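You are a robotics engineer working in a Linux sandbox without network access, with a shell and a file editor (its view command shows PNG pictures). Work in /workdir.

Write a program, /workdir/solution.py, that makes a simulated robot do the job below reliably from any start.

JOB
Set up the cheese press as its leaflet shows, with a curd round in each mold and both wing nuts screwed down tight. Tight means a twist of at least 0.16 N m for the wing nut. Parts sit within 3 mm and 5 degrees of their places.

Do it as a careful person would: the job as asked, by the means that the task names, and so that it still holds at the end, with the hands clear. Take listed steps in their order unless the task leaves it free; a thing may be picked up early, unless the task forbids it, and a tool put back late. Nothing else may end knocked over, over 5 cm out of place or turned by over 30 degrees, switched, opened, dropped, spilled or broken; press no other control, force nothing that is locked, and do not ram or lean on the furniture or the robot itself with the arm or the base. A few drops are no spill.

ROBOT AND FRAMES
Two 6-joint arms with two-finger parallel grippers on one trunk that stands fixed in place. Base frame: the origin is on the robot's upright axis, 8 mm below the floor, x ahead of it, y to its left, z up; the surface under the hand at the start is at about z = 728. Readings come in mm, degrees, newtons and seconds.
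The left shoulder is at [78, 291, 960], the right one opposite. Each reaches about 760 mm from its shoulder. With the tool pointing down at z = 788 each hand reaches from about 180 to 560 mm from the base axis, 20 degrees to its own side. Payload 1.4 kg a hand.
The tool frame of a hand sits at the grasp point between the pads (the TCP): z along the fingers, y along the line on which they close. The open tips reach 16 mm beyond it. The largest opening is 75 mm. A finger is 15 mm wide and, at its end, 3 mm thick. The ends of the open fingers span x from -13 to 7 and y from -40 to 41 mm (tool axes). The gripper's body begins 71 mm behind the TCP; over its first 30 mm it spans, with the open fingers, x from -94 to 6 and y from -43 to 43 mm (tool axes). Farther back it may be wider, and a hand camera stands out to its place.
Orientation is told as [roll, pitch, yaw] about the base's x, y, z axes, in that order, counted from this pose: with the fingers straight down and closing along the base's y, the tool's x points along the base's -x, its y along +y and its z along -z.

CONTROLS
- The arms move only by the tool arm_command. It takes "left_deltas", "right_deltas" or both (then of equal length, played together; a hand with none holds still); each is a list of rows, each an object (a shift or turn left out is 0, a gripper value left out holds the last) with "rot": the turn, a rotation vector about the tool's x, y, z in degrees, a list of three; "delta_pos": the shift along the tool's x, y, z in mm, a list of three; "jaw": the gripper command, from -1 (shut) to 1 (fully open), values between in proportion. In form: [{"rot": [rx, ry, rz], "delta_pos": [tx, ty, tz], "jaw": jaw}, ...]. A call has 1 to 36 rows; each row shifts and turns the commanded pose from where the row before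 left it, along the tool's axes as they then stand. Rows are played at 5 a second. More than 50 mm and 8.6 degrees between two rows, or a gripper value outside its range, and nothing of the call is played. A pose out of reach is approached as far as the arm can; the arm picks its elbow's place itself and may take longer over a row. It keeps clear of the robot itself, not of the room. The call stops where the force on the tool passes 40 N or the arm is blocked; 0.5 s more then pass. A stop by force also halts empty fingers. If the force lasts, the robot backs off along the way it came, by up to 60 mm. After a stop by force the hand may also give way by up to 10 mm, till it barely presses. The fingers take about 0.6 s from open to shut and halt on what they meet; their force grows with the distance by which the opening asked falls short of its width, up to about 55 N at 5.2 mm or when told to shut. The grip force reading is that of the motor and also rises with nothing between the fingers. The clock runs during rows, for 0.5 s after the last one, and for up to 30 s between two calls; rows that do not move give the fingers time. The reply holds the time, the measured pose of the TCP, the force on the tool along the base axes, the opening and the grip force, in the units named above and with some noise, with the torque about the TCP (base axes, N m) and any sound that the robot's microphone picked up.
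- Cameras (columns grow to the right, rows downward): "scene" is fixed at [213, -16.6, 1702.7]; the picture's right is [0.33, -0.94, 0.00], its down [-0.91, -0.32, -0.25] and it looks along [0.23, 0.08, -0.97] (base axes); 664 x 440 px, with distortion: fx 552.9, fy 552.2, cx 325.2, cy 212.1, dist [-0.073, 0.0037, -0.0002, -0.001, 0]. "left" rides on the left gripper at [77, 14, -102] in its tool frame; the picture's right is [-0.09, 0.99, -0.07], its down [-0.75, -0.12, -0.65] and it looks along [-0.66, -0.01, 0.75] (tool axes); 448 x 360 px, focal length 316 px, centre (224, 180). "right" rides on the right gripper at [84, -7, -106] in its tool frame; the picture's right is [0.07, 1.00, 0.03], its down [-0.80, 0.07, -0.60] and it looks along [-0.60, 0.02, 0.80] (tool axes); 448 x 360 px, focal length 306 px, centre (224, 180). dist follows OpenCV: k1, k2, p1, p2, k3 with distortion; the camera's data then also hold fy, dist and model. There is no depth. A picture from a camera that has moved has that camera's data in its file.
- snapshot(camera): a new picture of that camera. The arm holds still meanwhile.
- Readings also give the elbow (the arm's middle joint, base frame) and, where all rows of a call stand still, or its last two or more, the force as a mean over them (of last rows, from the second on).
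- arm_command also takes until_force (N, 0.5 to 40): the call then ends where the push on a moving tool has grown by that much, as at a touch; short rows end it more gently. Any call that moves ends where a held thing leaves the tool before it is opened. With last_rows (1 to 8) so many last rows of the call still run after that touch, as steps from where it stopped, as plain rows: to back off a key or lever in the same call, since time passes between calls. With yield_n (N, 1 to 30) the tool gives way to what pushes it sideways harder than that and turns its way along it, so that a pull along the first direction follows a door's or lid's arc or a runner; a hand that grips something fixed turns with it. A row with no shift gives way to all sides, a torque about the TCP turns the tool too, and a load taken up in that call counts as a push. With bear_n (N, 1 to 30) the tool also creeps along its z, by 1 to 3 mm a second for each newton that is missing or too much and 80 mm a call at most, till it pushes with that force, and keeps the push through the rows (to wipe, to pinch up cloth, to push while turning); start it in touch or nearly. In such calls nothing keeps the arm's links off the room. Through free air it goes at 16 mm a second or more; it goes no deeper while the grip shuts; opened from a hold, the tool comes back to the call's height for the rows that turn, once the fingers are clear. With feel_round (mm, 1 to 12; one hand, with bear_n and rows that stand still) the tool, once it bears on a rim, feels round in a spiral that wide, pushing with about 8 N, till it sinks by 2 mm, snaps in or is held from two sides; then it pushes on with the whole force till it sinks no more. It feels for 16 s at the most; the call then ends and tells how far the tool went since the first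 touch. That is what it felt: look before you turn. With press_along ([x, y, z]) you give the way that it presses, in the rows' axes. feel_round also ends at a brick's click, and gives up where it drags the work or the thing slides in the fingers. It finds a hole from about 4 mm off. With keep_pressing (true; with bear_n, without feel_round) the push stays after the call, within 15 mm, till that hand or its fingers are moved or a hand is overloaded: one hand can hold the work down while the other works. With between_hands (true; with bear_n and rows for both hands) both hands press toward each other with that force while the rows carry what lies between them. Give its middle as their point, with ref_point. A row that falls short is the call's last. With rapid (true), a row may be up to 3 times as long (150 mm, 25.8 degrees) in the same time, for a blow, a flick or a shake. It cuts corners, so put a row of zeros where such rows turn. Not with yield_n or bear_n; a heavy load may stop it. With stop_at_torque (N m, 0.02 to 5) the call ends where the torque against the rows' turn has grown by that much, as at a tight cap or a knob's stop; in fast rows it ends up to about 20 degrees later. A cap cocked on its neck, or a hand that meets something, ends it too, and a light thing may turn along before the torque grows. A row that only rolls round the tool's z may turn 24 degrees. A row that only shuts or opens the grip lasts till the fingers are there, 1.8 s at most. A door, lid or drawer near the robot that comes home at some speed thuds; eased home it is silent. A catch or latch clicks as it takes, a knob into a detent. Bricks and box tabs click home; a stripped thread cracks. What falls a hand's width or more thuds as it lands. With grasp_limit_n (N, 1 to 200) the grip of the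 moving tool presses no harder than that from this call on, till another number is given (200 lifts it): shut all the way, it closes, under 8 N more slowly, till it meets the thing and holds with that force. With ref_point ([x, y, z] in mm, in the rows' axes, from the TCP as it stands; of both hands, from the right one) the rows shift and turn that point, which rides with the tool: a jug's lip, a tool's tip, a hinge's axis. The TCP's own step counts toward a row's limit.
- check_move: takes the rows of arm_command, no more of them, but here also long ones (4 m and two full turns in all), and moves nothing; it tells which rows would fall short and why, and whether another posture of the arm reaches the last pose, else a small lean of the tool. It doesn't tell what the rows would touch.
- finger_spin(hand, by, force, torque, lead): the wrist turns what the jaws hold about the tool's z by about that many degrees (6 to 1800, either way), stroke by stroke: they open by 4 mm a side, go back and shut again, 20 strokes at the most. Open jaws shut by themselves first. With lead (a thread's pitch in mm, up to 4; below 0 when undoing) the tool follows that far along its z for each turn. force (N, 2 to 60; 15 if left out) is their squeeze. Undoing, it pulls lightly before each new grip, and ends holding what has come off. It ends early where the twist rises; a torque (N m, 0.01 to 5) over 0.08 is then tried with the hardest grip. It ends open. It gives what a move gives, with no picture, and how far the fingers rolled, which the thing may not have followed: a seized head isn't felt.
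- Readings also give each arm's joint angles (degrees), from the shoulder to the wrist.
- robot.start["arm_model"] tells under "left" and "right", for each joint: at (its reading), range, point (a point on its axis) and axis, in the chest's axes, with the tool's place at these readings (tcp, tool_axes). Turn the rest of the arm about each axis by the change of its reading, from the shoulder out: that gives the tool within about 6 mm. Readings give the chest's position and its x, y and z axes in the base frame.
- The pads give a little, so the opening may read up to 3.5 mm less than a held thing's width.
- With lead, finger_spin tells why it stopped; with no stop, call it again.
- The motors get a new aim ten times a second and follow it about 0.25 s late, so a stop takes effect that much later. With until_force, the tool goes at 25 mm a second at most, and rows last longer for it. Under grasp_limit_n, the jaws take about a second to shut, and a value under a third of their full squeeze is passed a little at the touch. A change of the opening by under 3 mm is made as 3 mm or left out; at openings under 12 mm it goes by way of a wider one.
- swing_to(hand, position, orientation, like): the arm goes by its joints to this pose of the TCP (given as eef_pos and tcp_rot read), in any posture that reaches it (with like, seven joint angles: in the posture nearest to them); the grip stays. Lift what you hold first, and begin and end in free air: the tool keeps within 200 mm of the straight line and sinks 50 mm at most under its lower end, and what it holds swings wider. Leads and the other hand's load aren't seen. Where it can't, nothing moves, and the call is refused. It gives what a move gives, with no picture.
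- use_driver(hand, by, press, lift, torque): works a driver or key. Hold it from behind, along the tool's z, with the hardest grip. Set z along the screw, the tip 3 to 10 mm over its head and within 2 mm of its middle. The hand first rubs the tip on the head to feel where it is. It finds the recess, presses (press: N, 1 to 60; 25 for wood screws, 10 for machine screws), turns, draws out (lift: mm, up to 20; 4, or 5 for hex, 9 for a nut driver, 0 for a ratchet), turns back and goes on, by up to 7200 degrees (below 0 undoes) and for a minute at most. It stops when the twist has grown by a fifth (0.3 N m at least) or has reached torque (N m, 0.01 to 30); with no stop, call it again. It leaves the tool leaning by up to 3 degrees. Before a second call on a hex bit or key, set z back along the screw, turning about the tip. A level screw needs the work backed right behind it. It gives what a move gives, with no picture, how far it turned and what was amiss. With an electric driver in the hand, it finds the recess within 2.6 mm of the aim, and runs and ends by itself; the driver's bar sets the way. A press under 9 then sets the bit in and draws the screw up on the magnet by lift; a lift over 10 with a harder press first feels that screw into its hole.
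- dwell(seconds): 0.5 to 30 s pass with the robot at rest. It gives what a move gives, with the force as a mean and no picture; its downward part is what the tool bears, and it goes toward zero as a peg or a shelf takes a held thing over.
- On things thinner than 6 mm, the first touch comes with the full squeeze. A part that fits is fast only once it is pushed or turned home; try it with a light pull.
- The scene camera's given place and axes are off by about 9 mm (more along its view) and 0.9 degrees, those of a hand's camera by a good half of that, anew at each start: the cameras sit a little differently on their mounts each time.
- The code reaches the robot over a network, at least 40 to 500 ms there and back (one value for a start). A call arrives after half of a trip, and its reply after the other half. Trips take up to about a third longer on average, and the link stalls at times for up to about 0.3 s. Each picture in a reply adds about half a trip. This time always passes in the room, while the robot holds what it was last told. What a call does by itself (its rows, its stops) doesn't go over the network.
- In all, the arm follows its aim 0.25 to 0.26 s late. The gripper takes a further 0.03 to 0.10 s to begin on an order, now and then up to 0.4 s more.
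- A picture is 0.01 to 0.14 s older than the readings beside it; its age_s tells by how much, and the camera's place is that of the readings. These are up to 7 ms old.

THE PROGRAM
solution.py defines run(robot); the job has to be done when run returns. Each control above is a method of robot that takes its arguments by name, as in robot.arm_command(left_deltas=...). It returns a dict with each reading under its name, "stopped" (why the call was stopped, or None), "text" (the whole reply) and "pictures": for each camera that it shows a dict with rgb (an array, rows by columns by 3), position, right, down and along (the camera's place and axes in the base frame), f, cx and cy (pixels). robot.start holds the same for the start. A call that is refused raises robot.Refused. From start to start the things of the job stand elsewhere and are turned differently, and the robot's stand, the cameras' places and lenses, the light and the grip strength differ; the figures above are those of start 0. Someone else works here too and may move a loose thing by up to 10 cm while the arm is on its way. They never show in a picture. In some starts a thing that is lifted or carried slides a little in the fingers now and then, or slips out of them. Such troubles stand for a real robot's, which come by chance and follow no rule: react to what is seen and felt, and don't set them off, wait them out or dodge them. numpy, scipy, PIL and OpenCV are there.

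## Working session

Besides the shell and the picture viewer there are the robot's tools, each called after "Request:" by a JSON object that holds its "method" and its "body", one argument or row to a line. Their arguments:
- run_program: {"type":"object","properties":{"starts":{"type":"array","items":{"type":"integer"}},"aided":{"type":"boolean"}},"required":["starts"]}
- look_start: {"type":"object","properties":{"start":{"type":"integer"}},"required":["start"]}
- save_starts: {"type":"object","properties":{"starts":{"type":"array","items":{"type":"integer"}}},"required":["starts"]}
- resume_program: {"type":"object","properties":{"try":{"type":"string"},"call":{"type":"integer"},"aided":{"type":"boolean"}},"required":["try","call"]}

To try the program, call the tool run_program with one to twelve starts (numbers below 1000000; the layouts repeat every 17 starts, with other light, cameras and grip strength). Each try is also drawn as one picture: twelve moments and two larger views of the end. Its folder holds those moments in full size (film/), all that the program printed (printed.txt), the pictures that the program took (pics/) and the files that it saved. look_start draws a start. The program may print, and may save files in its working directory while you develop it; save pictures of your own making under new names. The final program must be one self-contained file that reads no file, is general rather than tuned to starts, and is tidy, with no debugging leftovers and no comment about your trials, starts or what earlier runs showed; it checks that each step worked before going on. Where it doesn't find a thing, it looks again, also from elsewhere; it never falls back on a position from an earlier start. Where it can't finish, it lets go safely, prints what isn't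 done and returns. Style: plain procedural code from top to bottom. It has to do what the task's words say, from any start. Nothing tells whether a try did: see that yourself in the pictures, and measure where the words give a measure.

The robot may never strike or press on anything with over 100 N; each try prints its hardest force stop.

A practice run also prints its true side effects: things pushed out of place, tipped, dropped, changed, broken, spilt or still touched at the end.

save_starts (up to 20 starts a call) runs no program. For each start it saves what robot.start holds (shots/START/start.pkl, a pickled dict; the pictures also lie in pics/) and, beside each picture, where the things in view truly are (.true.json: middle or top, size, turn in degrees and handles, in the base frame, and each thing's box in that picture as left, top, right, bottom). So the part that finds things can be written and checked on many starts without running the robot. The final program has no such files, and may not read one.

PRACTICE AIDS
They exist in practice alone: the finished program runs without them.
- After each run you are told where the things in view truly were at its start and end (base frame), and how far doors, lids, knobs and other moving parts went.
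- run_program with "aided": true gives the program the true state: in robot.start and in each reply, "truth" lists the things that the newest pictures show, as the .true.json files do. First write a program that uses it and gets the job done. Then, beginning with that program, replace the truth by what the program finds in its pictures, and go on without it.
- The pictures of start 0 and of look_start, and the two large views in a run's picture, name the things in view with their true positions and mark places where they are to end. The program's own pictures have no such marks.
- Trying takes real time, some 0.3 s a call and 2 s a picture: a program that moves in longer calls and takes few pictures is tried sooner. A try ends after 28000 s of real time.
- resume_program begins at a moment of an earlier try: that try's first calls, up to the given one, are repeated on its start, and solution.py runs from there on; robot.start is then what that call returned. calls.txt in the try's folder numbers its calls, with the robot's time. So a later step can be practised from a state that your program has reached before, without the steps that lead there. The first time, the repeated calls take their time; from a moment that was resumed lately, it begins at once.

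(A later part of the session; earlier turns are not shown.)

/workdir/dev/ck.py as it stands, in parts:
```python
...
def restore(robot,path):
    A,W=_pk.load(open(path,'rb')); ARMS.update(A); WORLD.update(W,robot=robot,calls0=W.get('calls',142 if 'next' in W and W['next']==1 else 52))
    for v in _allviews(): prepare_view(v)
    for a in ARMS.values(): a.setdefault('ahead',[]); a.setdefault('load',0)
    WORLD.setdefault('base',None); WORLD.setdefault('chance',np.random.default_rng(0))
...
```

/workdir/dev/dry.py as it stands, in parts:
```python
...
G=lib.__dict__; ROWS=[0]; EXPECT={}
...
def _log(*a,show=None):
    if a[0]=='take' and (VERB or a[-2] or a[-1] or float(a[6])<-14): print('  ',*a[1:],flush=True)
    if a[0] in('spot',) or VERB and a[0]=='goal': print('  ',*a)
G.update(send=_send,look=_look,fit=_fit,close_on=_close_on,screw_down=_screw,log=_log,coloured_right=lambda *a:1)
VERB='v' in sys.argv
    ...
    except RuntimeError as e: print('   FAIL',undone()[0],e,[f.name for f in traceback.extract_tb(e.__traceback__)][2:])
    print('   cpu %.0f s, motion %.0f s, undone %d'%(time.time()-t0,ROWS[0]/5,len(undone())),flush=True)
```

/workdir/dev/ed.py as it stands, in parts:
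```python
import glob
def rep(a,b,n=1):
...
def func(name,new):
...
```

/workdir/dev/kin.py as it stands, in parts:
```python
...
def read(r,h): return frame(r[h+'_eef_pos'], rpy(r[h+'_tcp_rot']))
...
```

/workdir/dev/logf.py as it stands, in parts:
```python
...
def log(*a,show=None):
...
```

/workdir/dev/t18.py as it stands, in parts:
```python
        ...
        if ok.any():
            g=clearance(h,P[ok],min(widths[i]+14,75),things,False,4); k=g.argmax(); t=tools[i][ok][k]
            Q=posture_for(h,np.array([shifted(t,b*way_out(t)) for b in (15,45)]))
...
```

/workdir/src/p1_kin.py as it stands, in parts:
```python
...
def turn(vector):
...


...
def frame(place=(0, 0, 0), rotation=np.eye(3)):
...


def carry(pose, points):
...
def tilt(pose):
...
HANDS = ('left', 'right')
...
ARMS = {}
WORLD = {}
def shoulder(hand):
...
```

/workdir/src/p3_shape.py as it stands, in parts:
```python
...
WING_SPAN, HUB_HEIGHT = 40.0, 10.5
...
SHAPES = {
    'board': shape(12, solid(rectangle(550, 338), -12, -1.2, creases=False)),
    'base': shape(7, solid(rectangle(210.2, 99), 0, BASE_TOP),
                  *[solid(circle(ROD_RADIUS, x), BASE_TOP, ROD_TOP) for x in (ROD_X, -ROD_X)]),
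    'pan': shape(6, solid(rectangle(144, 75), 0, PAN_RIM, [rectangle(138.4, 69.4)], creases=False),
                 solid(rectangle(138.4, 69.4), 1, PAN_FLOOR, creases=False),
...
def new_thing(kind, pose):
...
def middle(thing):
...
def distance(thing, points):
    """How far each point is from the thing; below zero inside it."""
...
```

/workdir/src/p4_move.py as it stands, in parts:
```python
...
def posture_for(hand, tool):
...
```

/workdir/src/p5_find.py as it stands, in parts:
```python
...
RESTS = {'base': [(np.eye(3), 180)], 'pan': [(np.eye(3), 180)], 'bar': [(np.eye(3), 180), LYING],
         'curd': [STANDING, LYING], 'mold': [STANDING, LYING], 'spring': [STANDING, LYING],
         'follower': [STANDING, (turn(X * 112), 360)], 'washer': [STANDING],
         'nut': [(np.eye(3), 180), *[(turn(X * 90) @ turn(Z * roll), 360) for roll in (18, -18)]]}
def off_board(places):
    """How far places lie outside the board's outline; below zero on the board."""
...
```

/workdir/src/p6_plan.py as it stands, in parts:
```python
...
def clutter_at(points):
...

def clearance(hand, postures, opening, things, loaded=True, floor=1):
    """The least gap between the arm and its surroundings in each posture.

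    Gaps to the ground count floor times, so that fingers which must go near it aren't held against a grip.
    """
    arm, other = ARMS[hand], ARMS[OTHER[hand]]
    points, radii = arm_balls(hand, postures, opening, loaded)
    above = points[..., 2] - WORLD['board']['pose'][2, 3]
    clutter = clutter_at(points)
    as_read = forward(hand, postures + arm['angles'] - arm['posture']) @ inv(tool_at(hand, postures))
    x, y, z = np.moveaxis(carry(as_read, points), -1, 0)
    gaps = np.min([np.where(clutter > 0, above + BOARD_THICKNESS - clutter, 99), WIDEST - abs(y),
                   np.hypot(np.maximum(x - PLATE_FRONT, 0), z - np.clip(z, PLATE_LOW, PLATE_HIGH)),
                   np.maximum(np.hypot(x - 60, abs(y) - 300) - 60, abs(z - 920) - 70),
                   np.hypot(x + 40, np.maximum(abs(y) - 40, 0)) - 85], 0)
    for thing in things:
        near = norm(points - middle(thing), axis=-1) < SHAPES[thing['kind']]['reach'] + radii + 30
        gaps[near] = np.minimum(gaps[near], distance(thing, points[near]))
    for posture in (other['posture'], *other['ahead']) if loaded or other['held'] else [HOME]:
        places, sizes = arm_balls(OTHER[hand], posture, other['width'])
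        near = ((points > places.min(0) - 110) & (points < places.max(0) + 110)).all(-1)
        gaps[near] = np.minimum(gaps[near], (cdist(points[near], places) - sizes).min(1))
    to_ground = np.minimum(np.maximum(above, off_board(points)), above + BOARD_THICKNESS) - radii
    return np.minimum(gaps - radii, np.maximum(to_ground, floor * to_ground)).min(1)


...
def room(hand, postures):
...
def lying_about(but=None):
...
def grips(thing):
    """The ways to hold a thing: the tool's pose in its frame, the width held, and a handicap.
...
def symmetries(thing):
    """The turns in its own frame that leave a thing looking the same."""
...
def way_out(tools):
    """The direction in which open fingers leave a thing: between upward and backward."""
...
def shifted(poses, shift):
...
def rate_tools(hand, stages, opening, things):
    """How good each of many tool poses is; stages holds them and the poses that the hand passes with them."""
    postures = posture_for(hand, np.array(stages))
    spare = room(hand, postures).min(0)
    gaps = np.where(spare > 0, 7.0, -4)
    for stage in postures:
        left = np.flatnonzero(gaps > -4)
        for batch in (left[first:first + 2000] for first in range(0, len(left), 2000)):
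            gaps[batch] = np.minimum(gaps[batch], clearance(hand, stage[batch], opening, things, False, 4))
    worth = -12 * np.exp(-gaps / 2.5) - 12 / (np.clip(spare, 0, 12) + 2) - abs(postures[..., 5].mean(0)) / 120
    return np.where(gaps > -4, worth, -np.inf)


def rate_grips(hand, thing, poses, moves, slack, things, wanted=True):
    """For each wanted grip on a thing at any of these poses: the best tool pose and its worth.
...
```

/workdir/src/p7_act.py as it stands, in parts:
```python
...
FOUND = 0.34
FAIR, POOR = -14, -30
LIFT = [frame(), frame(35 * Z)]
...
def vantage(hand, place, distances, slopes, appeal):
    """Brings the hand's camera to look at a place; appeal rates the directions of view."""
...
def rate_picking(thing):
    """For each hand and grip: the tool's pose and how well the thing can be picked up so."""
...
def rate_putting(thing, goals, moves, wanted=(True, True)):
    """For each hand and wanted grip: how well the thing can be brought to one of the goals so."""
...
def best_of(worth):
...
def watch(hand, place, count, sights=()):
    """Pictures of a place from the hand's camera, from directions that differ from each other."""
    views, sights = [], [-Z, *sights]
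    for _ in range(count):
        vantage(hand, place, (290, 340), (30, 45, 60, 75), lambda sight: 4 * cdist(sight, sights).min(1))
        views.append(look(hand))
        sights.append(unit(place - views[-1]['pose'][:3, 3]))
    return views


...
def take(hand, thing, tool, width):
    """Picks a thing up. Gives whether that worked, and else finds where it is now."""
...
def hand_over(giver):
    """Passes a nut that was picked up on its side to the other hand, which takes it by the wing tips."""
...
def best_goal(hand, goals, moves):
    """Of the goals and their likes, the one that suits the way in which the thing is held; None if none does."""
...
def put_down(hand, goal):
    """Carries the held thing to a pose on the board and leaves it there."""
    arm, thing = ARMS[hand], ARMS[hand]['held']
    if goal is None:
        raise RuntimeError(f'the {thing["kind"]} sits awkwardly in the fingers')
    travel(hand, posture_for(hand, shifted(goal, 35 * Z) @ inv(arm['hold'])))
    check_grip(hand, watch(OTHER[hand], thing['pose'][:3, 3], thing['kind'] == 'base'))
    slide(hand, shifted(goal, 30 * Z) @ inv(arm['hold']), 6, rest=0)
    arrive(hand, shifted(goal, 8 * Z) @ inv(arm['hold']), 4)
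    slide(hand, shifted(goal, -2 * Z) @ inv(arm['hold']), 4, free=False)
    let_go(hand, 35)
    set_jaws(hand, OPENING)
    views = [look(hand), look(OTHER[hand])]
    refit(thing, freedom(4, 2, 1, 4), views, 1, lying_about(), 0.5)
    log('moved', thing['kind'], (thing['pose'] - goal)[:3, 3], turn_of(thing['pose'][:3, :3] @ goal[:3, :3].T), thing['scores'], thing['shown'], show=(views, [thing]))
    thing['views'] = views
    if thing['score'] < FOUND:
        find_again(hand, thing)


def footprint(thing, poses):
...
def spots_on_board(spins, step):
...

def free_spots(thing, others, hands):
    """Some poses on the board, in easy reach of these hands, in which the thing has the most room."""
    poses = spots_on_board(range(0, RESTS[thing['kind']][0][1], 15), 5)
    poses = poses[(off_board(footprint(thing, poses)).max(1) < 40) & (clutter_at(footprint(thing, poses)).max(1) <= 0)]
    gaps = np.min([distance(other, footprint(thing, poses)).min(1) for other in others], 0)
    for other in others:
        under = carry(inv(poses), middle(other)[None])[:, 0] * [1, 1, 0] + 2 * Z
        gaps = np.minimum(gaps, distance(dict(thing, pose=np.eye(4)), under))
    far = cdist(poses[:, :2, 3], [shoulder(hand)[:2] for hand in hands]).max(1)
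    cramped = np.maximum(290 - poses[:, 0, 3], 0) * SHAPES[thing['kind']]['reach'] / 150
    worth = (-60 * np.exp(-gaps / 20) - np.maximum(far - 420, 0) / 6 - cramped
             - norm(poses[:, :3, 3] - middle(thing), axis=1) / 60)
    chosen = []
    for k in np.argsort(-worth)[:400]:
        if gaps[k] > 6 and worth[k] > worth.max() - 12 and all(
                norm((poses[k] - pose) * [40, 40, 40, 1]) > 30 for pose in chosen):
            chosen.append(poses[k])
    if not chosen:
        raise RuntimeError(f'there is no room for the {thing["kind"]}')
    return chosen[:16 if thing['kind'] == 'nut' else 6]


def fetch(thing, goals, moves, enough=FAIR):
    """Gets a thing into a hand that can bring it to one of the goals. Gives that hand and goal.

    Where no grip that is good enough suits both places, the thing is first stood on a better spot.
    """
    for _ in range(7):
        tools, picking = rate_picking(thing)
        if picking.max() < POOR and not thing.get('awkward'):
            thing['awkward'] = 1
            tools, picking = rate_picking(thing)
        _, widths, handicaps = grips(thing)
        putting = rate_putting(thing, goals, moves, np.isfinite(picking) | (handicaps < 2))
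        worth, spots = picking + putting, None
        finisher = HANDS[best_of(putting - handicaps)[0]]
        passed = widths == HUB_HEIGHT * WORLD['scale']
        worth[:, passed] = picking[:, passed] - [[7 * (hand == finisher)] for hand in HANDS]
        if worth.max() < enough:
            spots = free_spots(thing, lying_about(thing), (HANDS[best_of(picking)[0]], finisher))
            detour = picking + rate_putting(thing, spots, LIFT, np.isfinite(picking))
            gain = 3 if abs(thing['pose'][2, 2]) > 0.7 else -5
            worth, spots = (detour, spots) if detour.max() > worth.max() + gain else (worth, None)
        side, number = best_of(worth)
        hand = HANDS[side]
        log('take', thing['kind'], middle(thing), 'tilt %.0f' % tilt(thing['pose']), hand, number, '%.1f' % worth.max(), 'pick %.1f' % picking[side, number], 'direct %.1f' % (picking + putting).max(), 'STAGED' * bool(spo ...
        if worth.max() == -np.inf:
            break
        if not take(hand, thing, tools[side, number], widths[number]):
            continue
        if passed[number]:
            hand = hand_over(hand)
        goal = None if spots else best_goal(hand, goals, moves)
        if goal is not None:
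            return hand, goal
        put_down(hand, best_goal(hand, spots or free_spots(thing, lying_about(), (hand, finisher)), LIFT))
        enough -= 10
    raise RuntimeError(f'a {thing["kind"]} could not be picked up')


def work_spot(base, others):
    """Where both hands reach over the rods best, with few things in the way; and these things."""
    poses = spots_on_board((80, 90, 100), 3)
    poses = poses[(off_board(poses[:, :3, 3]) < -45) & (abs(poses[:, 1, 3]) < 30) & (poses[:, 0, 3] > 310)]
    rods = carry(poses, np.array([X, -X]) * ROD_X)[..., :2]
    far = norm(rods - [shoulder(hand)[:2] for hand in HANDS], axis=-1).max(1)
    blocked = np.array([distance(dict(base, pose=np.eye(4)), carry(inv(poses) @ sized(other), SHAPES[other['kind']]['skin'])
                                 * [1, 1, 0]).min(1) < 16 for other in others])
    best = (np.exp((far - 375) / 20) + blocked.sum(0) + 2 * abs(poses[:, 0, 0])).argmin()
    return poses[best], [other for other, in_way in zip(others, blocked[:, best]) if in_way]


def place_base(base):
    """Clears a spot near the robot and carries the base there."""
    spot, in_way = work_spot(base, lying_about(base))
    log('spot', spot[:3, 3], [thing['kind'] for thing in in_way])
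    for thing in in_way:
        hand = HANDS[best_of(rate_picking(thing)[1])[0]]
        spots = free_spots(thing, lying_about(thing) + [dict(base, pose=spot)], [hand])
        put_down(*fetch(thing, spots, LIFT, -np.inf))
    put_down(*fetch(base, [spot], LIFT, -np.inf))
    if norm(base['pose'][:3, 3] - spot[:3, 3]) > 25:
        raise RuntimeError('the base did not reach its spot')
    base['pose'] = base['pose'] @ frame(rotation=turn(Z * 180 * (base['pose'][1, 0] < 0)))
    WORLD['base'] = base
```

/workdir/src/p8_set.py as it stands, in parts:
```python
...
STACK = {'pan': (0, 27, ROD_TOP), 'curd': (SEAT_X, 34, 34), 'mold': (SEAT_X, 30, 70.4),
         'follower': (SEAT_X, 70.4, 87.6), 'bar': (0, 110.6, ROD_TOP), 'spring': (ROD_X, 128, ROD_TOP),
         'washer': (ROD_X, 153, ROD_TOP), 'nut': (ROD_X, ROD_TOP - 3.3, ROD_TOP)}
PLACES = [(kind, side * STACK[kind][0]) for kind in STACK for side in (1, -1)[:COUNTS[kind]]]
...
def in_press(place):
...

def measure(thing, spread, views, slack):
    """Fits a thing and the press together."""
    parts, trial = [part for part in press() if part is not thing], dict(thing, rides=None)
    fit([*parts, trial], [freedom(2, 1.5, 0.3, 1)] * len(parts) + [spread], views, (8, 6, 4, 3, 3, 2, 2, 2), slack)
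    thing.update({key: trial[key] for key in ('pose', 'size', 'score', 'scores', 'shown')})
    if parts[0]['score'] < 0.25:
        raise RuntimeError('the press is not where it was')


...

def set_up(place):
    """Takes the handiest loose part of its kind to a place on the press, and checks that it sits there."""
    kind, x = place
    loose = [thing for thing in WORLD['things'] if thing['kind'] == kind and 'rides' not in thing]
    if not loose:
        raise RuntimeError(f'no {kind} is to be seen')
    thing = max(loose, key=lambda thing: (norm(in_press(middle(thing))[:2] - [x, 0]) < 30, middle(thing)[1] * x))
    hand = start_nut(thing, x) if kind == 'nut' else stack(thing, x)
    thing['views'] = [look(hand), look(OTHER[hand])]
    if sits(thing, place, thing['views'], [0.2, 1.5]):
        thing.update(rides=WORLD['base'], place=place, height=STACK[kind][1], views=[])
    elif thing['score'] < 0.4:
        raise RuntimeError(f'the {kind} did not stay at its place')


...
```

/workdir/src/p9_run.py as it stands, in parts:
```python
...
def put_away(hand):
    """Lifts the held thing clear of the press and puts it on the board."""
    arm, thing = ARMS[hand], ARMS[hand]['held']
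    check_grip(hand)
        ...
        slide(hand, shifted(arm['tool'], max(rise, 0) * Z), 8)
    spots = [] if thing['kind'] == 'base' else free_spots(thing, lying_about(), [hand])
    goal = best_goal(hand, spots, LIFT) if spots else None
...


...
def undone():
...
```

View /workdir/dev/v.png

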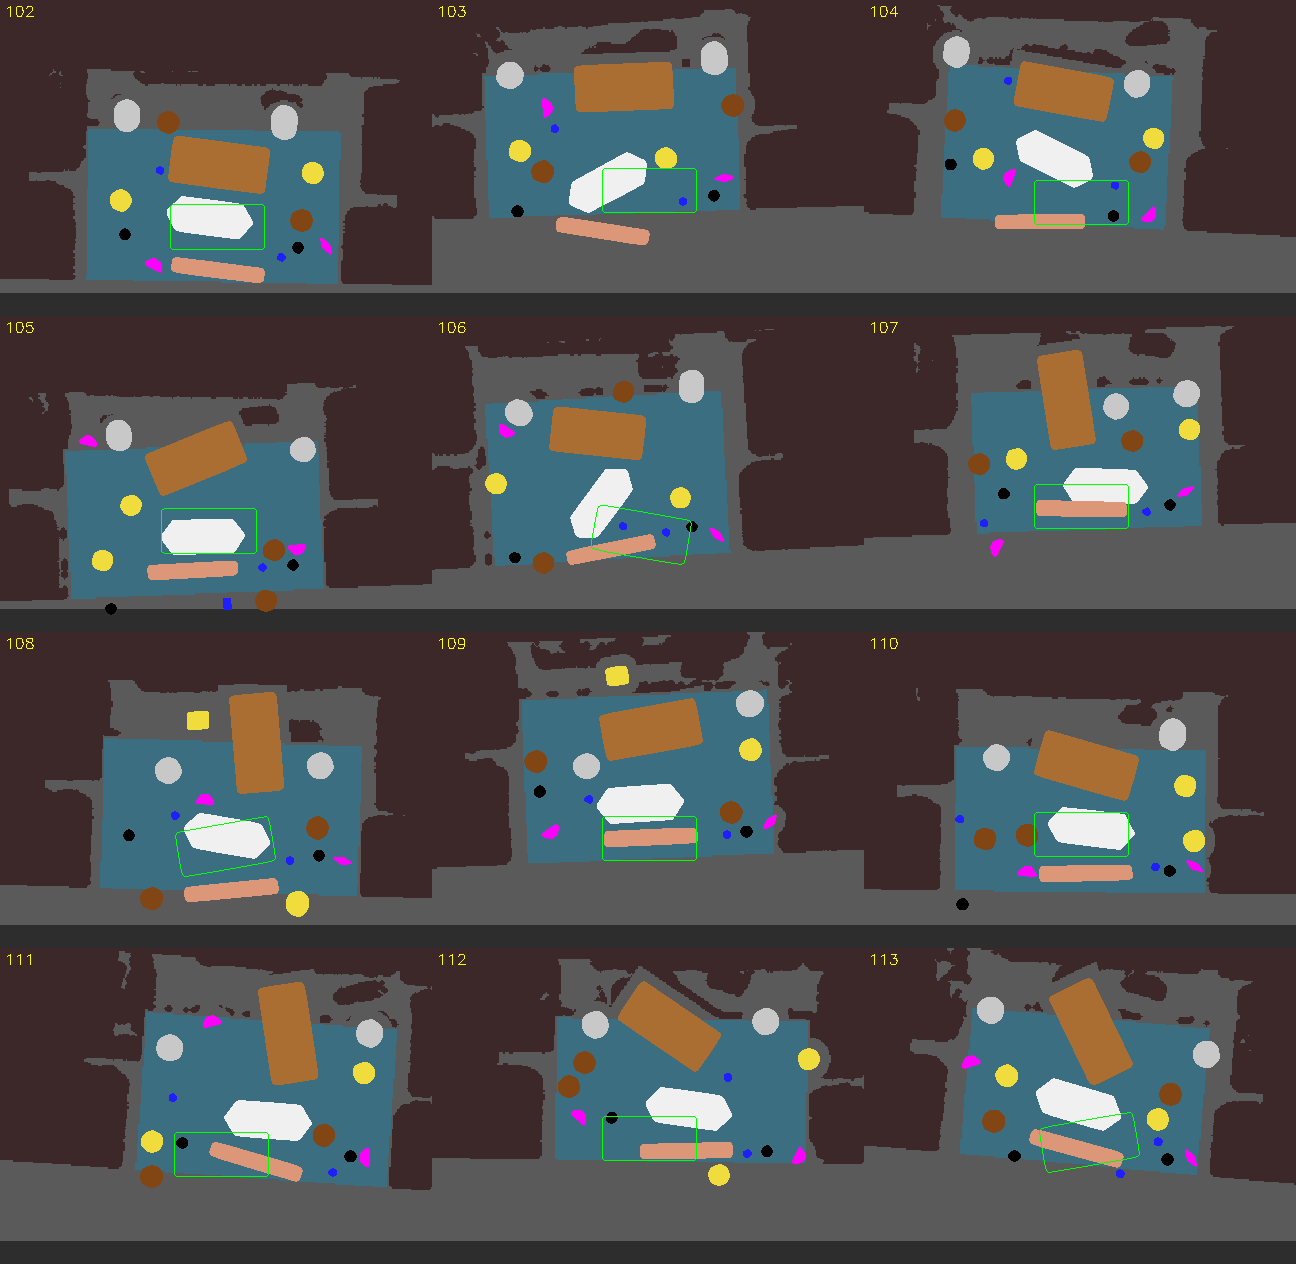

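```bash
cd /workdir/dev; python - <<'E'
from ed import *
func('free_spots','''
def free_spots(thing, hands, base):
    """Some poses on the board in which a thing has room, in easy reach of these hands and away from the base."""
    poses = spots_on_board(range(0, RESTS[thing['kind']][0][1], 15), 4)
    feet = footprint(thing, poses)
    gaps = np.where((off_board(feet).max(1) < 40) & (clutter_at(feet).max(1) <= 0), 99.0, 0)
    for other in [base, *lying_about(thing)]:
        under = carry(inv(poses), middle(other)[None])[:, 0] * [1, 1, 0] + 2 * Z
        gaps = np.min([gaps, distance(other, feet).min(1), distance(dict(thing, pose=np.eye(4)), under)], 0)
    far = cdist(poses[:, :2, 3], [shoulder(hand)[:2] for hand in hands]).max(1)
    cramped = (np.maximum(290 - poses[:, 0, 3], 0) * SHAPES[thing['kind']]['reach'] / 150
               + np.maximum(75 - distance(base, poses[:, :3, 3]), 0) / 2)
    worth = (-40 * np.exp(-gaps / 15) - np.maximum(far - 420, 0) / 6 - cramped
             - norm(poses[:, :3, 3] - middle(thing), axis=1) / 60)
    poses, worth, chosen = poses[gaps > 5], worth[gaps > 5], []
    for k in np.argsort(-worth)[:600]:
        if worth[k] > worth.max() - 10 and all(norm((poses[k] - pose) * [40, 40, 40, 1]) > 30 for pose in chosen):
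            chosen.append(poses[k])
    if not chosen:
        raise RuntimeError(f'there is no room for the {thing["kind"]}')
    log('spots', thing['kind'], '%.0f' % worth.max(), chosen[0][:2, 3], len(chosen))
    return chosen[:16 if thing['kind'] == 'nut' else 6]
''')
rep("free_spots(thing, lying_about(thing), (HANDS[best_of(picking)[0]], finisher))","free_spots(thing, (HANDS[best_of(picking)[0]], finisher), WORLD['things'][0])")
rep("free_spots(thing, lying_about(), (hand, finisher))","free_spots(thing, (hand, finisher), WORLD['things'][0])")
rep("free_spots(thing, lying_about(thing) + [dict(base, pose=spot)], [hand])","free_spots(thing, [hand], dict(base, pose=spot))")
rep("free_spots(thing, lying_about(), [hand])","free_spots(thing, [hand], WORLD['things'][0])")
rep('''def clearance(hand, postures, opening, things, loaded=True, floor=1):
    """The least gap between the arm and its surroundings in each posture.

    Gaps to the ground count floor times, so that fingers which must go near it aren't held against a grip.
    """''','''def clearance(hand, postures, opening, things, loaded=True):
    """The least gap between the arm and its surroundings in each posture.

    Not loaded, it rates grips: the fingers may then graze the ground, and an idle other arm counts as parked.
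    """''')
rep("np.maximum(to_ground, floor * to_ground)).min(1)","to_ground if loaded else 2.5 * to_ground + 3.5).min(1)")
rep("opening, things, False, 4))","opening, things, False))")
rep("vantage(hand, place, (290, 340), (30, 45, 60, 75)","vantage(hand, place, (280, 330, 390), (20, 30, 45, 60, 75)")
s=open('dry.py').read()
s=s.replace("    print('   cpu","""    if undone(): pickle.dump((ARMS,{k:x for k,x in WORLD.items() if k!='robot'}),open(f'cache/pf{n}.pkl','wb'))
    print('   cpu""").replace("a[0] in('spot',)","a[0] in('spots',)")
s=s.replace("G.update(","""_tv=travel
def _travel(h,g,rest=2): WORLD['lastgoal']=g; _tv(h,g,rest)
G.update(travel=_travel,""")
open('dry.py','w').write(s)
E
sed -i 's/,False,4)/,False)/g' t18.py
(python dry.py 102 103 104 105 106 107 > /tmp/a.txt 2>&1 &  python dry.py 108 109 110 111 112 113 > /tmp/b.txt 2>&1; wait); cat /tmp/a.txt /tmp/b.txt
```

```text
102
   spots pan -64 [456. 216.] 4
   spots pan -22 [456.   0.] 11
   pan [275.86 264.03 747.78] tilt 0 left 66 -8.6 pick -6.6 direct -inf STAGED 
   cpu 24 s, motion 1298 s, undone 0
103
   spots pan -31 [444. 156.] 4
   spots curd -15 [ 492. -180.] 4
   spots spring -19 [ 528. -108.] 7
   spots mold -17 [ 492. -180.] 6
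   mold [ 692.69 -147.18  740.39] tilt 20 right 28 -13.9 pick -11.9 direct -22.7 STAGED 
   bar [308.78 100.64 710.77] tilt 1 right 30 -14.4 pick -12.0 direct -14.4  
   spots nut -2 [468. 228.] 45
   spots nut -29 [528.   0.] 42
   FAIL ('nut', 84.4) the nut sits awkwardly in the fingers ['set_up', 'start_nut', 'fetch', 'put_down']
   cpu 19 s, motion 662 s, undone 2
104
   spots pan -18 [504.  84.] 7
   spots bar -27 [492.  24.] 9
   spots spring -13 [ 408. -168.] 1
   spots washer -15 [504. 144.] 10
   spots nut -1 [432. 180.] 46
   spots nut -26 [492.   0.] 40
   FAIL ('nut', -84.4) the hands find no place to meet ['set_up', 'start_nut', 'fetch', 'hand_over', 'meeting']
   cpu 24 s, motion 1068 s, undone 1
105
   spots pan -11 [ 420. -168.] 2
   spots spring -4 [300. 204.] 29
   spring [182.19 -24.81 725.87] tilt 92 left 0 -inf pick -inf direct -inf  AWKWARD
   FAIL ('spring', 84.4) a spring could not be picked up ['set_up', 'stack', 'fetch']
   cpu 16 s, motion 384 s, undone 6
106
   spots pan -4 [396. 228.] 17
   spots bar -10 [408. 288.] 4
   spots spring -12 [324. 324.] 9
   spots spring -10 [324. 324.] 8
   spots washer -4 [ 444. -144.] 5
   spots mold -10 [444. -72.] 8
   mold [665.47 -97.02 744.04] tilt 26 left 0 -inf pick -inf direct -inf  
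   FAIL ('mold', -33.8) a mold could not be picked up ['set_up', 'stack', 'fetch']
   cpu 17 s, motion 327 s, undone 10
107
   spots pan -28 [ 480. -204.] 2
   spots bar -24 [384. 180.] 1
   bar [393.42  -3.58 739.07] tilt 3 left 32 -14.5 pick -11.4 direct -14.5  
   pan [ 467.97 -192.01  740.73] tilt 0 right 64 -17.2 pick -14.7 direct -17.2  
   bar [383.9  180.06 738.78] tilt 0 left 21 -14.3 pick -11.8 direct -14.3  
   spots nut -1 [360. 204.] 50
   spots nut -29 [528.   0.] 37
   FAIL ('nut', 84.4) the nut sits awkwardly in the fingers ['set_up', 'start_nut', 'fetch', 'put_down']
   cpu 16 s, motion 634 s, undone 2
108
   spots pan -41 [288. 192.] 2
   spots curd -27 [480. -48.] 12
   curd [625.53  39.83 738.71] tilt 90 left 39 -20.1 pick -10.8 direct -20.1  
   FAIL ('curd', 33.8) no free way for the left arm ['set_up', 'stack', 'hover', '_travel', 'travel']
   cpu 12 s, motion 135 s, undone 13
109
   spots pan -31 [480.   0.] 5
   spots bar -22 [420. 180.] 6
   spots curd -19 [492.  36.] 10
   curd [724.62  68.04 743.22] tilt 86 left 39 -34.1 pick -28.2 direct -34.1  
   spots nut -0 [372. 216.] 44
   spots nut -23 [492.   0.] 46
   cpu 25 s, motion 1360 s, undone 0
110
   spots pan -53 [288. 228.] 2
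   spots follower -7 [288. 252.] 2
   cpu 25 s, motion 1293 s, undone 0
111
   spots pan -21 [ 480. -228.] 11
   spots bar -17 [ 372. -180.] 8
   spots washer -15 [492. 144.] 7
   spots nut -21 [492.   0.] 39
   nut [660.17  10.02 730.64] tilt 89 right 485 -17.9 pick -14.1 direct -inf STAGED AWKWARD
   spots nut -0 [ 360. -336.] 41
   spots nut -24 [492.   0.] 46
   cpu 28 s, motion 1416 s, undone 0
112
   spots pan -9 [ 480. -264.] 11
   spots bar -30 [528. -60.] 12
   spots washer -3 [372. 180.] 2
   spots nut -1 [444. 180.] 27
   nut [448.63 150.8  737.11] tilt 92 left 54 -14.6 pick -7.6 direct -inf  
   spots nut -28 [528.   0.] 45
   FAIL ('nut', 84.4) the nut sits awkwardly in the fingers ['set_up', 'start_nut', 'fetch', 'put_down']
   cpu 18 s, motion 638 s, undone 2
113
   spots pan -31 [552.  72.] 5
   spots bar -27 [384. 204.] 2
   spots nut -2 [468. 228.] 46
   spots nut -28 [516.   0.] 40
   cpu 29 s, motion 1399 s, undone 0
```

```bash
cd /workdir/dev; python - <<'E'
from ed import *
rep('''def free_spots(thing, hands, base):
    """Some poses on the board in which a thing has room, in easy reach of these hands and away from the base."""''',
'''def free_spots(thing, base, pairs):
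    """Some poses on the board in which a thing has room, away from the base.

    They suit one of these pairs of a hand that puts it there and one that takes it from straight above.
    """''')
rep("""    far = cdist(poses[:, :2, 3], [shoulder(hand)[:2] for hand in hands]).max(1)
    cramped""","""    away = {hand: norm(poses[:, :2, 3] - shoulder(hand)[:2], axis=1) for hand in HANDS}
    far = np.min([np.maximum(away[putter] - 110, away[taker]) for putter, taker in pairs], 0)
    cramped""")
rep("free_spots(thing, (HANDS[best_of(picking)[0]], finisher), WORLD['things'][0])","free_spots(thing, WORLD['things'][0], [(HANDS[best_of(picking)[0]], finisher)])")
rep("""        put_down(hand, best_goal(hand, spots or free_spots(thing, (hand, finisher), WORLD['things'][0]), LIFT))""",
"""        put_aside(hand, spots)""")
rep("""        hand = HANDS[best_of(rate_picking(thing)[1])[0]]
        spots = free_spots(thing, [hand], dict(base, pose=spot))
""","""        spots = free_spots(thing, dict(base, pose=spot), zip(HANDS, HANDS))
""")
rep("""    spots = [] if thing['kind'] == 'base' else free_spots(thing, [hand], WORLD['things'][0])
    goal = best_goal(hand, spots, LIFT) if spots else None
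    put_down(hand, best_goal(hand, [thing['source']], LIFT) if goal is None else goal)
""","""    put_aside(hand, [thing['source']] * (thing['kind'] == 'base'))
""")
rep("""    if goal is None:
        raise RuntimeError(f'the {thing["kind"]} sits awkwardly in the fingers')
""","")
rep("def fetch(thing,",'''def put_aside(hand, spots):
    """Stands the held thing on one of these spots or on any free one, or else puts it back where it was."""
    thing = ARMS[hand]['held']
    goal = best_goal(hand, spots, LIFT) if spots else None
    if goal is None and thing['kind'] != 'base':
        goal = best_goal(hand, free_spots(thing, WORLD['things'][0], [(hand, hand)]), LIFT)
    put_down(hand, thing['source'] if goal is None else goal)


def fetch(thing,''')
rep("finisher = HANDS[best_of(putting - handicaps)[0]]","finisher = HANDS[((putting - handicaps).max(1) + 3 * (picking.max(1) == picking.max())).argmax()]")
E
cat > t20.py <<'E'
from lib import *
import warnings; warnings.simplefilter('ignore')
restore(None,f'/workdir/dev/cache/pf{sys.argv[1]}.pkl'); T=WORLD['things']
th=min(T,key=lambda t:norm(middle(t)[:2]-[float(sys.argv[2]),float(sys.argv[3])]))
print(th['kind'],middle(th),'axis',th['pose'][:3,2],'x',th['pose'][:3,0],'off',off_board(middle(th)),'board z',WORLD['board']['pose'][2,3],th.get('awkward'))
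C=WORLD['clutter']
for h in HANDS:
  for things,c in ((T,1),([th],1),([th],0)):
    WORLD['clutter']=C*c
    holds,widths,_=grips(th); tools=(th['pose']@symmetries(th))@holds[:,None]; R=[]
    for i in range(len(holds)):
        P=posture_for(h,tools[i]); ok=(room(h,P)>0)&(tools[i,:,2,2]<-.1)
        if ok.any():
            g=clearance(h,P[ok],min(widths[i]+14,75),things,False); k=g.argmax(); t=tools[i][ok][k]
            Q=posture_for(h,np.array([shifted(t,b*way_out(t)) for b in (15,45)]))
            R.append((round(g[k],1),i,t[:3,2],t[:3,0],clearance(h,np.nan_to_num(Q),min(widths[i]+14,75),things,False),room(h,Q),P[ok][k].round()))
    print(h,len(things),c,len(R)); [print('  ',*r) for r in sorted(R,key=lambda r:-r[0])[:2]]
print(rate_picking(th)[1].max(1),best_of(rate_picking(th)[1]))
E
python t20.py 106 665 -97
```

```text
Traceback (most recent call last):
  File "/workdir/dev/t20.py", line 3, in <module>
    restore(None,f'/workdir/dev/cache/pf{sys.argv[1]}.pkl'); T=WORLD['things']
    ~~~~~~~^^^^^^^^^^^^^^^^^^^^^^^^^^^^^^^^^^^^^^^^^^^^^^^^
  File "<string>", line 14, in restore
  File "/workdir/src/p2_cam.py", line 74, in prepare_view
    locate_camera(view)
    ~~~~~~~~~~~~~^^^^^^
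  File "/workdir/src/p2_cam.py", line 45, in locate_camera
    links = chain(view['hand'], true_angles(view['hand'], view['angles'], view['way']) + view['slack'], foot_error(view['hand']))
                                                          ~~~~^^^^^^^^^^
KeyError: 'angles'
```

```bash
cd /workdir/dev; sed -i "s/    for v in _allviews(): prepare_view(v)/    for v in _allviews(): 'angles' in v and prepare_view(v)/" ck.py; python t20.py 106 665 -97
```

```text
mold [665.47 -97.02 744.04] axis [ 0.44 -0.01  0.9 ] x [ 0.9  -0.01 -0.44] off 12.958935534461034 board z 718.3057963642839 None
left 15 1 8
   -37.2 2 [ 0.77 -0.51 -0.39] [-0.44  0.01 -0.9 ] [-6.76 19.67] [10.   16.52] [-32.  87. -55. -98.  -2.  13.]
   -67.7 25 [ 0.77 -0.51 -0.39] [-0.44  0.01 -0.9 ] [-37.22  18.  ] [11.56 17.83] [ -32.   87.  -51. -102.   -2.   14.]
left 1 1 8
   -37.2 2 [ 0.77 -0.51 -0.39] [-0.44  0.01 -0.9 ] [-6.76 19.67] [10.   16.52] [-32.  87. -55. -98.  -2.  13.]
   -67.7 25 [ 0.77 -0.51 -0.39] [-0.44  0.01 -0.9 ] [-37.22  18.  ] [11.56 17.83] [ -32.   87.  -51. -102.   -2.   14.]
left 1 0 8
   -37.2 2 [ 0.77 -0.51 -0.39] [-0.44  0.01 -0.9 ] [-6.76 19.67] [10.   16.52] [-32.  87. -55. -98.  -2.  13.]
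   -67.7 25 [ 0.77 -0.51 -0.39] [-0.44  0.01 -0.9 ] [-37.22  18.  ] [11.56 17.83] [ -32.   87.  -51. -102.   -2.   14.]
right 15 1 20
   7.3 3 [ 0.56  0.69 -0.46] [-0.55 -0.11 -0.83] [  7.44 -14.54] [20.19 22.33] [  9.  72. -28. -98.  36.   1.]
   7.3 4 [ 0.46  0.66 -0.6 ] [-0.64 -0.23 -0.74] [ 7.4  10.59] [ 9.05 11.03] [ 10.  79. -51. -71.  35.   8.]
right 1 1 20
   7.3 3 [ 0.56  0.69 -0.46] [-0.55 -0.11 -0.83] [  7.44 -14.54] [20.19 22.33] [  9.  72. -28. -98.  36.   1.]
   7.3 4 [ 0.46  0.66 -0.6 ] [-0.64 -0.23 -0.74] [ 7.4  10.59] [ 9.05 11.03] [ 10.  79. -51. -71.  35.   8.]
right 1 0 20
   7.3 3 [ 0.56  0.69 -0.46] [-0.55 -0.11 -0.83] [ 7.44 19.81] [20.19 22.33] [  9.  72. -28. -98.  36.   1.]
   7.3 4 [ 0.46  0.66 -0.6 ] [-0.64 -0.23 -0.74] [ 7.4 20.1] [ 9.05 11.03] [ 10.  79. -51. -71.  35.   8.]
[ -inf -8.59] (np.int64(1), np.int64(4))
```

```bash
cd /workdir/dev; python - <<'E'
from ed import *
import re
rep("def free_spots(thing, base, pairs):","def free_spots(thing, base, pairs, leeway=10):")
rep("""    for k in np.argsort(-worth)[:600]:
        if worth[k] > worth.max() - 10 and all(norm((poses[k] - pose) * [40, 40, 40, 1]) > 30 for pose in chosen):
            chosen.append(poses[k])
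    if not chosen:
        raise RuntimeError(f'there is no room for the {thing["kind"]}')
    log('spots', thing['kind'], '%.0f' % worth.max(), chosen[0][:2, 3], len(chosen))
    return chosen[:16 if thing['kind'] == 'nut' else 6]
""","""    if not len(poses):
        raise RuntimeError(f'there is no room for the {thing["kind"]}')
    poses = poses[np.argsort(-worth)[:(worth > worth.max() - leeway).sum()]]
    while len(poses) and len(chosen) < leeway:
        chosen.append(poses[0])
        poses = poses[norm((poses - poses[0]) * [40, 40, 40, 1], axis=(1, 2)) > 22 + 0.8 * leeway]
    log('spots', thing['kind'], '%.0f' % worth.max(), chosen[0][:2, 3], len(chosen))
    return chosen
""")
func('rate_picking','''
def rate_picking(thing, things):
    """For each hand and grip: the tool's pose and how well the thing can be picked up so from among the things."""
    for awkward in (0, 1):
        thing['awkward'] = awkward
        tools, worth = zip(*[rate_grips(hand, thing, [thing['pose']], (), 14, things) for hand in HANDS])
        worth = worth - grips(thing)[2]
        if worth.max() > POOR:
            break
    return np.array(tools), worth
''')
rep("FAIR, POOR = -14, -30","FAIR, POOR = -14, -24")
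func('fetch','''
def fetch(thing, goals, moves, enough):
    """Gets a thing into a hand that can bring it to one of the goals. Gives that hand and goal.

    Where no grip that is good enough suits both places, the thing is first stood on a better spot.
    """
    for _ in range(7):
        tools, picking = rate_picking(thing, lying_about())
        _, widths, handicaps = grips(thing)
        putting = rate_putting(thing, goals, moves, np.isfinite(picking) | (handicaps < 2))
        picker = HANDS[best_of(picking)[0]]
        finisher = HANDS[((putting - handicaps).max(1) + [3 * (hand == picker) for hand in HANDS]).argmax()]
        worth, spots, passed = picking + putting, None, widths == HUB_HEIGHT * WORLD['scale']
        worth[:, passed] = picking[:, passed] - [[5 * (hand == finisher)] for hand in HANDS]
        for leeway in (10, 40):
            if worth.max() < enough:
                free = free_spots(thing, WORLD['things'][0], [(picker, finisher)], leeway)
                detour = picking + rate_putting(thing, free, LIFT, picking > picking.max() - 15)
                if detour.max() > worth.max() + (3 if spots or passed.any() or abs(thing['pose'][2, 2]) > 0.7 else -8):
                    worth, spots = detour, free
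        side, number = best_of(worth)
        log('take', thing['kind'], middle(thing), 'tilt %.0f' % tilt(thing['pose']), HANDS[side], number, '%.1f' % worth.max(), 'pick %.1f' % picking[side, number], 'direct %.1f' % (picking + putting).max(), 'STAGED' * bool(spots), 'AWKWARD' * thing.get('awkward', 0))
        if worth.max() == -np.inf:
            break
        if take(HANDS[side], thing, tools[side, number], widths[number]):
            hand = hand_over(HANDS[side]) if passed[number] else HANDS[side]
            goal = None if spots else best_goal(hand, goals, moves)
            if goal is not None:
                return hand, goal
            put_aside(hand, spots)
            enough -= 10 * bool(spots)
    raise RuntimeError(f'a {thing["kind"]} could not be picked up')
''')
s=open('/workdir/src/p7_act.py').read()
ws=re.search(r'^def work_spot\(.*?\n\n\n',s,re.S|re.M).group(0)
func('work_spot',''); func('place_base','')
rep("def measure(thing,",ws+'''def shut_in(thing, base, spot):
    """Whether a thing is better taken now than when its turn comes, with the press on the spot."""
    earlier = PLACES[:[kind for kind, _ in PLACES].index(thing['kind'])]
    parts = [new_thing(kind, spot @ frame([x, 0, STACK[kind][1]])) for kind, x in earlier]
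    later = rate_picking(thing, [thing, dict(base, pose=spot), *parts])[1].max()
    return later < POOR and rate_picking(thing, lying_about())[1].max() > later + 5


def place_base(base):
    """Clears a spot near the robot and carries the base there."""
    spot, in_way = work_spot(base, lying_about(base))
    log('spot', spot[:3, 3], [thing['kind'] for thing in in_way])
    for thing in lying_about(base):
        if any(thing is other for other in in_way) or shut_in(thing, base, spot):
            spots = free_spots(thing, dict(base, pose=spot), zip(HANDS, HANDS), 10 if tilt(thing['pose']) < 40 else 20)
            put_down(*fetch(thing, spots, LIFT, 2 * POOR))
    put_down(*fetch(base, [spot], LIFT, -np.inf))
    if norm(base['pose'][:3, 3] - spot[:3, 3]) > 25 or tilt(base['pose']) > 2.5:
        raise RuntimeError('the base does not stand on its spot')
    base['pose'] = base['pose'] @ frame(rotation=turn(Z * 180 * (base['pose'][1, 0] < 0)))
    WORLD['base'] = base


def measure(thing,''')
rep("""    thing = max(loose, key=lambda thing: (norm(in_press(middle(thing))[:2] - [x, 0]) < 30, middle(thing)[1] * x))
""","""    thing = max(loose, key=lambda thing: handiness(thing, x))
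""")
rep("def set_up(place):",'''def handiness(thing, x):
    """Ranks loose parts for a place: one that is nearly there comes first, then the one more to its side.

    A lying nut changes hands, so it suits a place if the hand of the other side can pick it up.
    """
    crosswise = 0
    if thing['kind'] == 'nut' and tilt(thing['pose']) > 45:
        crosswise = 1 if rate_picking(thing, lying_about())[1][int(x > 0)].max() > 0.7 * FAIR else -1
    return norm(in_press(middle(thing))[:2] - [x, 0]) < 30, crosswise, middle(thing)[1] * x * (-1 if crosswise else 1)


def set_up(place):''')
E
(python dry.py 102 103 104 105 106 107 > /tmp/a.txt 2>&1 &  python dry.py 108 109 110 111 112 113 > /tmp/b.txt 2>&1; wait); cat /tmp/a.txt /tmp/b.txt
```

```text
102
   spots pan -25 [456. 216.] 4
   spots pan -22 [456.   0.] 10
   pan [275.86 264.03 747.78] tilt 0 left 66 -8.5 pick -6.6 direct -inf STAGED 
   spots nut -7 [ 372. -192.] 10
   cpu 24 s, motion 1336 s, undone 0
103
   spots pan -31 [444. 156.] 6
   spots curd -11 [420. 324.] 4
   spots spring -9 [420. 324.] 6
   spots mold -17 [ 492. -180.] 6
   mold [ 692.69 -147.18  740.39] tilt 20 right 28 -13.9 pick -11.9 direct -22.7 STAGED 
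   bar [308.78 100.64 710.77] tilt 1 right 30 -14.4 pick -12.0 direct -14.4  
   cpu 23 s, motion 1399 s, undone 0
104
   spots pan -18 [504.  84.] 7
   spots bar -18 [516. 132.] 9
   spots spring -13 [ 408. -168.] 6
   spots washer -18 [492. -60.] 10
   cpu 19 s, motion 1411 s, undone 0
105
   spots pan -8 [408. 300.] 8
   spots spring -5 [ 396. -168.] 20
   spots spring -3 [360.  12.] 10
   spots spring -3 [360.  12.] 24
   spring [182.19 -24.81 725.87] tilt 92 left 0 -inf pick -inf direct -inf  AWKWARD
   FAIL ('pan', 0) a spring could not be picked up ['place_base', 'fetch']
   cpu 10 s, motion 32 s, undone 14
106
   spots pan -4 [396. 228.] 10
   spots bar -9 [ 456. -144.] 10
   spots spring -4 [ 444. -144.] 6
   spots spring -5 [ 444. -144.] 7
   spots washer -4 [ 444. -144.] 5
   spots mold -10 [444. -72.] 8
   spots mold -10 [444. -72.] 20
   mold [665.47 -97.02 744.04] tilt 26 left 0 -inf pick -inf direct -inf  
   FAIL ('mold', -33.8) a mold could not be picked up ['set_up', 'stack', 'fetch']
   cpu 17 s, motion 325 s, undone 10
107
   spots pan -28 [ 480. -204.] 4
   spots bar -24 [384. 180.] 1
   bar [393.42  -3.58 739.07] tilt 3 left 32 -14.5 pick -11.4 direct -14.5  
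   pan [ 467.97 -192.01  740.73] tilt 0 right 64 -17.2 pick -14.7 direct -17.2  
   bar [383.9  180.06 738.78] tilt 0 left 21 -14.3 pick -11.8 direct -14.3  
   spots nut -16 [384. 180.] 10
   nut [ 431.86 -235.18  742.12] tilt 1 right 4 -6.6 pick -4.8 direct -36.0 STAGED 
   cpu 19 s, motion 1386 s, undone 0
108
   spots pan -13 [492. 216.] 4
   spots curd -14 [492. -96.] 7
   spots curd -14 [492. -96.] 21
   curd [625.53  39.83 738.71] tilt 90 left 39 -20.1 pick -10.8 direct -20.1  
   FAIL ('curd', 33.8) no free way for the left arm ['set_up', 'stack', 'hover', '_travel', 'travel']
   cpu 12 s, motion 135 s, undone 13
109
   spots pan -20 [ 492. -108.] 4
   spots bar -22 [420. 180.] 7
   spots curd -19 [492.  36.] 10
   spots curd -19 [492.  36.] 21
   curd [724.62  68.04 743.22] tilt 86 left 999 -26.2 pick -19.8 direct -22.3 STAGED AWKWARD
   spots nut -16 [492.  96.] 10
   spots nut -16 [492.  96.] 40
   nut [ 400.87 -271.74  743.62] tilt 4 right 11 -4.1 pick -2.5 direct -14.0 STAGED 
   spots nut -15 [492.  96.] 10
   nut [ 347.99 -192.01  741.06] tilt 0 right 5 -6.4 pick -4.3 direct -inf STAGED 
   cpu 28 s, motion 1429 s, undone 0
110
   spots pan -26 [456. 180.] 3
   spots follower -7 [288. 252.] 4
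   cpu 24 s, motion 1293 s, undone 0
111
   spots pan -21 [ 480. -228.] 10
   spots bar -17 [ 372. -180.] 8
   spots washer -15 [492. 144.] 10
   spots nut -5 [ 468. -216.] 10
   spots nut -5 [ 468. -216.] 40
   nut [660.17  10.02 730.64] tilt 89 right 485 -17.1 pick -14.1 direct -inf STAGED AWKWARD
   cpu 29 s, motion 1385 s, undone 0
112
   spots pan -9 [ 480. -264.] 10
   spots bar -30 [528. -60.] 10
   spots washer -3 [372. 180.] 2
   spots nut -17 [372. 180.] 10
   spots nut -17 [372. 180.] 40
   spots nut -15 [ 372. -192.] 10
   spots nut -15 [ 372. -192.] 40
   nut [448.63 150.8  737.11] tilt 92 left 69 -18.9 pick -18.9 direct -inf  
   cpu 26 s, motion 1387 s, undone 0
113
   spots pan -31 [552.  72.] 5
   spots bar -27 [384. 204.] 8
   cpu 26 s, motion 1339 s, undone 0
```

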